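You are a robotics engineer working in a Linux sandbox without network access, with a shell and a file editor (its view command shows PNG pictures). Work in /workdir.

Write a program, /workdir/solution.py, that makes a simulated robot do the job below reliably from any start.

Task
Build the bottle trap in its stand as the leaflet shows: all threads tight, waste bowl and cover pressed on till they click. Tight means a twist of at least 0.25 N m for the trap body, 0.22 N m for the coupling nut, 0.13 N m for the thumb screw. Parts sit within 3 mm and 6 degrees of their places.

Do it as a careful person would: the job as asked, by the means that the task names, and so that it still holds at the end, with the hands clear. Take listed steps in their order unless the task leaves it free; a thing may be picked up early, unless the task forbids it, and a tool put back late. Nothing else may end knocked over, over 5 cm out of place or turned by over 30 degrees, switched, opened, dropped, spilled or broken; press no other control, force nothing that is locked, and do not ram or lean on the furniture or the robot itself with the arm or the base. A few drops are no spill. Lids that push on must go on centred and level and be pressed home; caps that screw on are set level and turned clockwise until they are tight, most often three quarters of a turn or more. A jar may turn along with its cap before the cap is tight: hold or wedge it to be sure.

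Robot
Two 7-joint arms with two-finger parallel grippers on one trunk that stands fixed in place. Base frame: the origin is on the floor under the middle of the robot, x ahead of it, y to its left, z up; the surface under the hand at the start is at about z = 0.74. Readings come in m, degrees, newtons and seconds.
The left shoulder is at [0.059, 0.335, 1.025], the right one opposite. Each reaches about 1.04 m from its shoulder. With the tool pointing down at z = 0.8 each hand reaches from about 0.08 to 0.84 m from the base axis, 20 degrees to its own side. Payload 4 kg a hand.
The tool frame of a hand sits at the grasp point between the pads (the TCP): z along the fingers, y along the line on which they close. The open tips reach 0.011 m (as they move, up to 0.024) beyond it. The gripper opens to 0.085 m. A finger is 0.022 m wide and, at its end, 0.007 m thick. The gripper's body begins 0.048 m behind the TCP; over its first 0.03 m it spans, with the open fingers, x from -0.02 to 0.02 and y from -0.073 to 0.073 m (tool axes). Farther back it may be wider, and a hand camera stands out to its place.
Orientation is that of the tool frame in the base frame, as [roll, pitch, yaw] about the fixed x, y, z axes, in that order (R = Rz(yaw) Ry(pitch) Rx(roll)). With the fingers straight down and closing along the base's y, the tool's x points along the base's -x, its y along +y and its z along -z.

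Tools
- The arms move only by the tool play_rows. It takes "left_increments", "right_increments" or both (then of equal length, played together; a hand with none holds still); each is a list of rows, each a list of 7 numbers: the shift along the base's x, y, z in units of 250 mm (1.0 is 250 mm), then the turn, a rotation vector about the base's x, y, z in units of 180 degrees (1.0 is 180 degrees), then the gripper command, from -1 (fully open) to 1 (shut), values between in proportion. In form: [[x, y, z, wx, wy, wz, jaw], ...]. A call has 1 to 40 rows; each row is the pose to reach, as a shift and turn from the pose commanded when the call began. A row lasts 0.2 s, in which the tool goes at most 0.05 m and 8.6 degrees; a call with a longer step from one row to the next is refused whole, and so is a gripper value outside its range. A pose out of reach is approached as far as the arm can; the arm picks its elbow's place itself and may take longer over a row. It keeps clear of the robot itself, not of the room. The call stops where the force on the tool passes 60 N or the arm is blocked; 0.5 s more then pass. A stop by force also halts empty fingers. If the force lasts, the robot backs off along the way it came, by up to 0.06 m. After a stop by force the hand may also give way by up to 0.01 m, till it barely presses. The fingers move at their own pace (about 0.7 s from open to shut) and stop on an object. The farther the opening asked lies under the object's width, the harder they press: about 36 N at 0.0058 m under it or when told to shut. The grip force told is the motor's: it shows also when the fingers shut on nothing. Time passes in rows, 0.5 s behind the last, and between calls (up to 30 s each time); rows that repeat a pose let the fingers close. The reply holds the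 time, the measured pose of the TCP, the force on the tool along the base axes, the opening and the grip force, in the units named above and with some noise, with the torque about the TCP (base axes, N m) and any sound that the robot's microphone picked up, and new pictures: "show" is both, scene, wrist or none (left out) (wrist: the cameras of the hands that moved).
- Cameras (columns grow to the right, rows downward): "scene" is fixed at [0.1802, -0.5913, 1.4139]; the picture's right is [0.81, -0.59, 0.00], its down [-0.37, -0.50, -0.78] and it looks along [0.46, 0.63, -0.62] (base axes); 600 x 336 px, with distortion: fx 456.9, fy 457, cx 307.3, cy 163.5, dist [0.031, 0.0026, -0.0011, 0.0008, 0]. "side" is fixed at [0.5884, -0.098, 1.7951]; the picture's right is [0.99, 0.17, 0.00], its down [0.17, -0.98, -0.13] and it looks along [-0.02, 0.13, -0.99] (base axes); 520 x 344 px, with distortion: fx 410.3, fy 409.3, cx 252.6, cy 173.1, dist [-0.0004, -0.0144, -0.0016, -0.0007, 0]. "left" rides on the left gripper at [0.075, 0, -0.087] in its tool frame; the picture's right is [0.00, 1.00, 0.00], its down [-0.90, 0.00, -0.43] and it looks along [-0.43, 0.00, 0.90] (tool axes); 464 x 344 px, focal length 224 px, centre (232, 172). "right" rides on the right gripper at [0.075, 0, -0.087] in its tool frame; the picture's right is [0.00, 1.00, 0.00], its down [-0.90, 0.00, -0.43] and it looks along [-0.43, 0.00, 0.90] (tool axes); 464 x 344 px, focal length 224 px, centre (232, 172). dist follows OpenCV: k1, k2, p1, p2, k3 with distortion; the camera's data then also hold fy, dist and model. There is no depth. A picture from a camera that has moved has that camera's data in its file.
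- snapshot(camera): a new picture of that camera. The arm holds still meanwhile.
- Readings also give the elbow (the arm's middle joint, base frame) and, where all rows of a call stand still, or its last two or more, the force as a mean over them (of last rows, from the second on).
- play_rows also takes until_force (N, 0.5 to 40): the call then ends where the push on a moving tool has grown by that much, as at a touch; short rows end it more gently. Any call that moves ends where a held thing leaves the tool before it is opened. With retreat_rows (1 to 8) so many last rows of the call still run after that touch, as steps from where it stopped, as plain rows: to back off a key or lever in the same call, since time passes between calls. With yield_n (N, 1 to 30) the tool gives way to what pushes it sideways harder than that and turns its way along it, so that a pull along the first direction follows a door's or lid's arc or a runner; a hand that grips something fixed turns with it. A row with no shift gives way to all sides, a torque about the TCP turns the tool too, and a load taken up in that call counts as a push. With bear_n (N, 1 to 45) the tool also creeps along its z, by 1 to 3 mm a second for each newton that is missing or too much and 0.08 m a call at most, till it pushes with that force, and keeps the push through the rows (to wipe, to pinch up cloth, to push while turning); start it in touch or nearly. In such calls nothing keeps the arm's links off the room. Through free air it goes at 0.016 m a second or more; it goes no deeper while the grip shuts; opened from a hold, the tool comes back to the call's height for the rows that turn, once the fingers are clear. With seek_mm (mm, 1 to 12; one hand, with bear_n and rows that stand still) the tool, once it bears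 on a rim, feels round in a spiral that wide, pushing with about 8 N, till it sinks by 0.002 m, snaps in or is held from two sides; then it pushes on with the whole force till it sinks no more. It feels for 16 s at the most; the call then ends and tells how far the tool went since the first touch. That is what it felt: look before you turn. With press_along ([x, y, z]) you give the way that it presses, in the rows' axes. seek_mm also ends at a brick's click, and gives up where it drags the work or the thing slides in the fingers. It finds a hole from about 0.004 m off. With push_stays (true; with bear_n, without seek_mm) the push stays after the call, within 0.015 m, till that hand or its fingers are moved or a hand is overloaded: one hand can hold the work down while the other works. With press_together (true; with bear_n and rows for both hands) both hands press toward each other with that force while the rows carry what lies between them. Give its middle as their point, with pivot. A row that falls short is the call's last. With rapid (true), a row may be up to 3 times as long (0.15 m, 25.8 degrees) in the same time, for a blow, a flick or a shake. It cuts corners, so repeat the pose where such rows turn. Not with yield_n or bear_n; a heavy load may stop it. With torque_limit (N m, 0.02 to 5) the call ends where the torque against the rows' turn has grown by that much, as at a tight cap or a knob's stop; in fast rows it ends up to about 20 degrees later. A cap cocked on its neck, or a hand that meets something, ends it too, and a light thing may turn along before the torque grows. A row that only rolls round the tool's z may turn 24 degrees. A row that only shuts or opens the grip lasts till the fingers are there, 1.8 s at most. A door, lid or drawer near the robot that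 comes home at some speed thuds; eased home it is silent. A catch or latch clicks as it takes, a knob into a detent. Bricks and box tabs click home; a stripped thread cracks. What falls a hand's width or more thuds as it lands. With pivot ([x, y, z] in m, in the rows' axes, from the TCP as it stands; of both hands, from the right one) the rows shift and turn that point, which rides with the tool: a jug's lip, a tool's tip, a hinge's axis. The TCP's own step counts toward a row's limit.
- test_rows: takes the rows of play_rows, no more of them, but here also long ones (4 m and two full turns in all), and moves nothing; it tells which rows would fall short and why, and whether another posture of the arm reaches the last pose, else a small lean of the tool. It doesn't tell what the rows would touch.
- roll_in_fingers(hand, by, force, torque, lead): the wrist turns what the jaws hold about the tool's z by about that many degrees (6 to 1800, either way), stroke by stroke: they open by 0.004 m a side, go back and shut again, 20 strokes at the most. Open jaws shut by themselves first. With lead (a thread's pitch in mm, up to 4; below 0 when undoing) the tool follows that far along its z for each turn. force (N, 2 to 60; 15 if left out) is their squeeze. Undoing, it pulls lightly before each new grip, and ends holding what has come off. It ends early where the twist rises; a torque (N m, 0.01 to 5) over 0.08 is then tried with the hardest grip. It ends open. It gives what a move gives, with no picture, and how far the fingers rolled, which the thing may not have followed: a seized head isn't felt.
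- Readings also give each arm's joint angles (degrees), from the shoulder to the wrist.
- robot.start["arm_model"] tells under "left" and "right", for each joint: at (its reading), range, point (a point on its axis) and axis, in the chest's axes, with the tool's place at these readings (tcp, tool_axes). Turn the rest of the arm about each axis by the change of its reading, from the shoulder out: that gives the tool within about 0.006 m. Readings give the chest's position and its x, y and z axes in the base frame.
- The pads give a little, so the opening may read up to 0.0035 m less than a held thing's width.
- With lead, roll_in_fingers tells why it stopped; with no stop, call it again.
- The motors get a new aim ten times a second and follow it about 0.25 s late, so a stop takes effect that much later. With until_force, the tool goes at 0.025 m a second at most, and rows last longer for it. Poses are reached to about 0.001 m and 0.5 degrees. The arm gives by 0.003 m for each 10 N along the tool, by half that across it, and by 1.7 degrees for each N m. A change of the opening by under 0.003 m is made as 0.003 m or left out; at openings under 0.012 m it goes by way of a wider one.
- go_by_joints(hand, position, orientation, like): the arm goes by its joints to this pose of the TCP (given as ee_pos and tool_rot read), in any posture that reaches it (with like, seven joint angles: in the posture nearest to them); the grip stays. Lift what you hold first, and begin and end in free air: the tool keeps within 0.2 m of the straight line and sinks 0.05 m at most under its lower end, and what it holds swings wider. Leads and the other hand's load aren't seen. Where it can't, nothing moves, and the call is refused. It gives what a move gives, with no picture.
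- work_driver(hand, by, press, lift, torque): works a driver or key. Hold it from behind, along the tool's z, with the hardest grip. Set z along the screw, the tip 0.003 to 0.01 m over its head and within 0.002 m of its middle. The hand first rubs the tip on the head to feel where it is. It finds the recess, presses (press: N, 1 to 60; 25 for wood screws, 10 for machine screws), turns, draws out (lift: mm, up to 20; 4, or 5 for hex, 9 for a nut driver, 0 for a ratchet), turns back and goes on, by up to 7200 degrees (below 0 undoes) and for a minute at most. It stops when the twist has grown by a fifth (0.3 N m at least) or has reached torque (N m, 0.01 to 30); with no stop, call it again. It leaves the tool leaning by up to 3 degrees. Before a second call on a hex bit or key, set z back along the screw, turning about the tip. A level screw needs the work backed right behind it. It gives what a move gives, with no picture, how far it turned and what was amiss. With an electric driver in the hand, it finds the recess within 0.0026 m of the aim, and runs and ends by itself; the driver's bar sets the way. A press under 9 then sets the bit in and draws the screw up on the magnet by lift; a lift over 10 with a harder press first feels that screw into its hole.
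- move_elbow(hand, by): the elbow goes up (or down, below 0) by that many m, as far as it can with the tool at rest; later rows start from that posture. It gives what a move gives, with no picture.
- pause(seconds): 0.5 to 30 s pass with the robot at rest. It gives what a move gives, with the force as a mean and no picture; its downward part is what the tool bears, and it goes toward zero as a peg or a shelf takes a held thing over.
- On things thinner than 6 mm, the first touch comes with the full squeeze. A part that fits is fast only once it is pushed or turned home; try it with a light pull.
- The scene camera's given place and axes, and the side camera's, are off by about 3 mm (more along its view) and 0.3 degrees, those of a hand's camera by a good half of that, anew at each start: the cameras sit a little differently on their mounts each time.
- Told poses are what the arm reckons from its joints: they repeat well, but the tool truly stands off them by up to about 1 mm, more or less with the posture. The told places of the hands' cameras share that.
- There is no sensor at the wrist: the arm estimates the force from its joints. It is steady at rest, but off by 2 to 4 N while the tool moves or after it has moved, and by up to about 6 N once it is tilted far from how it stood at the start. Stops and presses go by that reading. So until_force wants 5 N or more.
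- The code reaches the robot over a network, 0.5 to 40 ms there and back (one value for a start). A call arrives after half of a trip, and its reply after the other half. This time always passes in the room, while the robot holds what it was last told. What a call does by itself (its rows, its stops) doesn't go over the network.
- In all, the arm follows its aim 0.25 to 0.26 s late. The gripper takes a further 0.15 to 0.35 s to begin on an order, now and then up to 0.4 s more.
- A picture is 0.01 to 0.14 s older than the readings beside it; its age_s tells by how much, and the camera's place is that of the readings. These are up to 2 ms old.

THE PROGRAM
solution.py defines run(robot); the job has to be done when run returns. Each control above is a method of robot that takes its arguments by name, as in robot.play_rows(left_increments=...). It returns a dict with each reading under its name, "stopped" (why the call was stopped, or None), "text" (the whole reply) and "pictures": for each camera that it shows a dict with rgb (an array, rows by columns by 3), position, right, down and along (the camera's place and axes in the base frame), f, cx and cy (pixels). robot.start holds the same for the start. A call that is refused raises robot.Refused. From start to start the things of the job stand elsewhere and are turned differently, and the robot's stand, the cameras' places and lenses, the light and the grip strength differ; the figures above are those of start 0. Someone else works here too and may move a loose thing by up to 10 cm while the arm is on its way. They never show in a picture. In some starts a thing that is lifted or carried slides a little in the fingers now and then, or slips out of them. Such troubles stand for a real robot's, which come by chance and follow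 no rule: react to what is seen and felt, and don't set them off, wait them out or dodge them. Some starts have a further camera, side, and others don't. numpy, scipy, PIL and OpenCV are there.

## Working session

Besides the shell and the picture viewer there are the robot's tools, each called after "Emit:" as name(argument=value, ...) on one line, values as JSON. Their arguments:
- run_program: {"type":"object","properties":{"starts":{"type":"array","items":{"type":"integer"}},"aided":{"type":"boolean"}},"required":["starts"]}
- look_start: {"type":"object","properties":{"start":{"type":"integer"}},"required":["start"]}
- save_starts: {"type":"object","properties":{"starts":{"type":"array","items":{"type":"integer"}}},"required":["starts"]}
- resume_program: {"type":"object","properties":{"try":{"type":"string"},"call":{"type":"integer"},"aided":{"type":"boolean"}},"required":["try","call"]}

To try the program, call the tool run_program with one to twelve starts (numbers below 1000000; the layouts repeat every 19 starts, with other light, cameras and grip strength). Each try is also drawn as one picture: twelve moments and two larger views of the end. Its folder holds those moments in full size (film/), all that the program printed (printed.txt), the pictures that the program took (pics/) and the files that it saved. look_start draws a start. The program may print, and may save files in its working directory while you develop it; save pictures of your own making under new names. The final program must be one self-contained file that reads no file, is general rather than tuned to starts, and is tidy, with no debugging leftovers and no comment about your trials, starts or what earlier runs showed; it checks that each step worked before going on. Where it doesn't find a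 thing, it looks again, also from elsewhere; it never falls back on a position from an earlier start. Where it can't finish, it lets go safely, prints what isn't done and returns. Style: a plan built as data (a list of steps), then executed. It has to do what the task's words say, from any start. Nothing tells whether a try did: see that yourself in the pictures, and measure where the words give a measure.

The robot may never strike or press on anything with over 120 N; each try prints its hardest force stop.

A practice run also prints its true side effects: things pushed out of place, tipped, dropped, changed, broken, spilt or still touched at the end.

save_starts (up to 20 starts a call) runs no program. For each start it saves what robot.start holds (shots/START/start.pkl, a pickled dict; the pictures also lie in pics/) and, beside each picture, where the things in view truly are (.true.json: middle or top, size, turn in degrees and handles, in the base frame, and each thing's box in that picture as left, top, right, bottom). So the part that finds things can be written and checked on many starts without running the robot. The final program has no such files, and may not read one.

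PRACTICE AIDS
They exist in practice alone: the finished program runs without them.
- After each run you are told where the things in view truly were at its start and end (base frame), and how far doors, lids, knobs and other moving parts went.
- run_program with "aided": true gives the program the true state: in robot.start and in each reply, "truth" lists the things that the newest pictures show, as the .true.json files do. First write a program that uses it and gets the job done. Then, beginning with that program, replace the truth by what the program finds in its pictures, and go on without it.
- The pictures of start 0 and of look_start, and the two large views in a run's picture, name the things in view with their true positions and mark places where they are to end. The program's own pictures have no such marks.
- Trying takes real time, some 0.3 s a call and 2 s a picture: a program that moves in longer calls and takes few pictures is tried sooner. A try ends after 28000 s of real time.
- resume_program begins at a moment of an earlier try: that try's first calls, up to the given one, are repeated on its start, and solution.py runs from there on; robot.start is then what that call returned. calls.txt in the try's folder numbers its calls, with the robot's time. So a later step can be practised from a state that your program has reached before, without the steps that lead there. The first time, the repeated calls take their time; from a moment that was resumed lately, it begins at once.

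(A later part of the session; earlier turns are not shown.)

View /workdir/v/a.png

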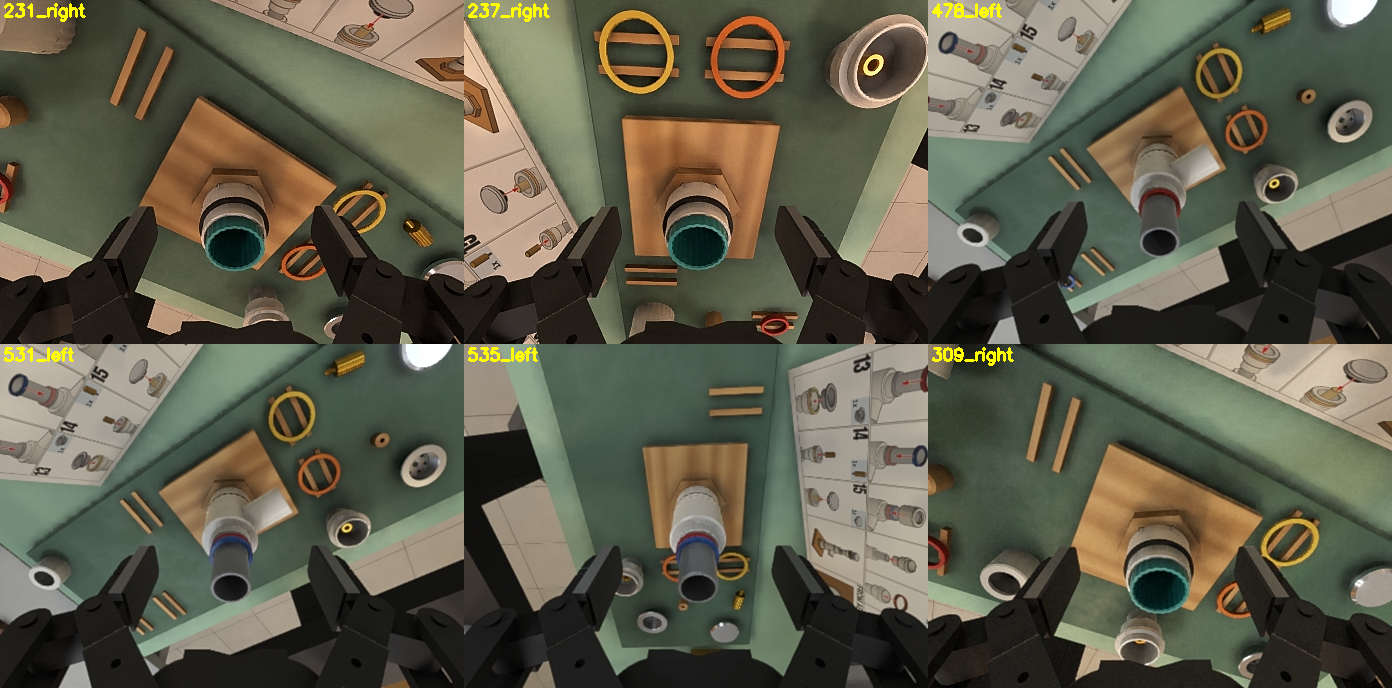

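View /workdir/v/b.png

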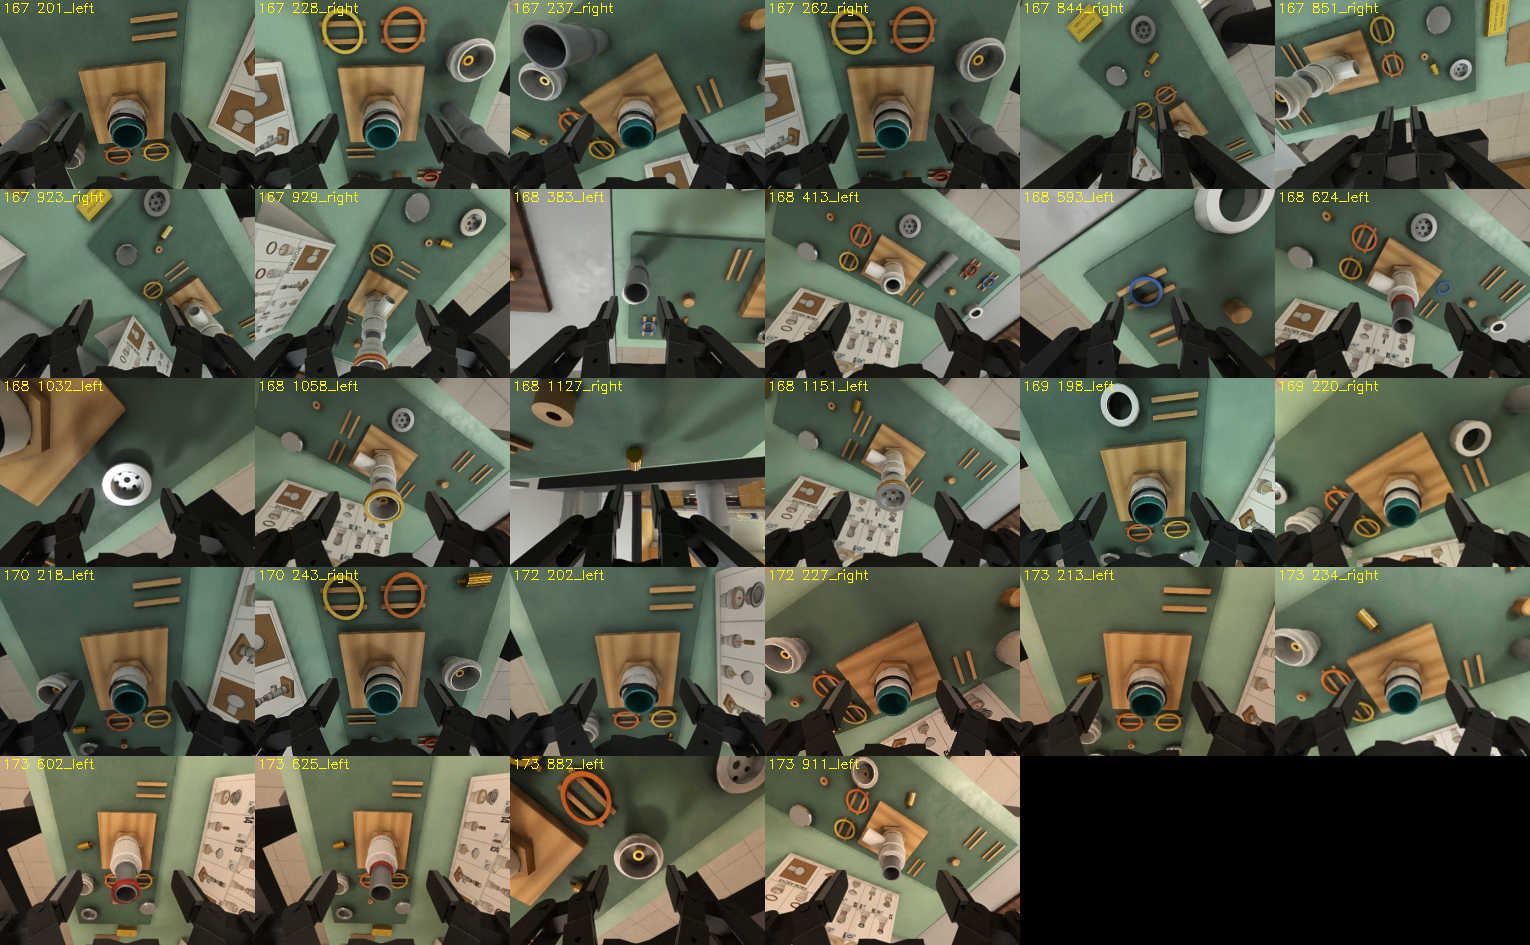

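View /workdir/v/c.png

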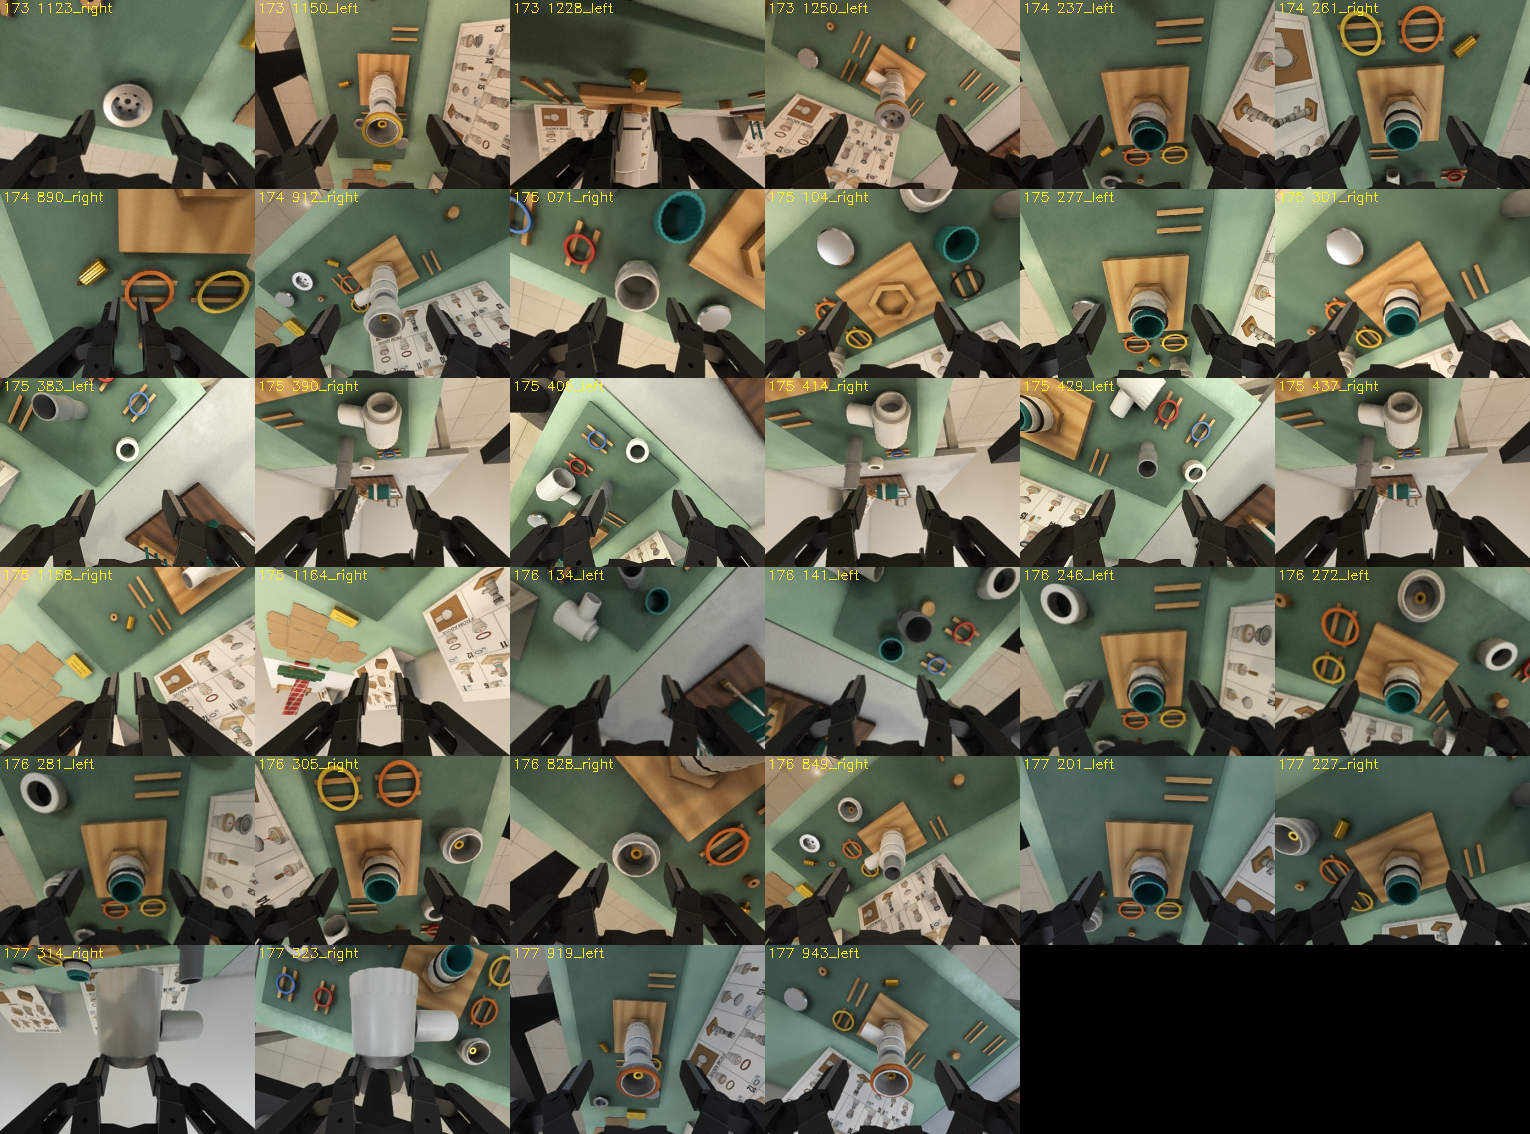

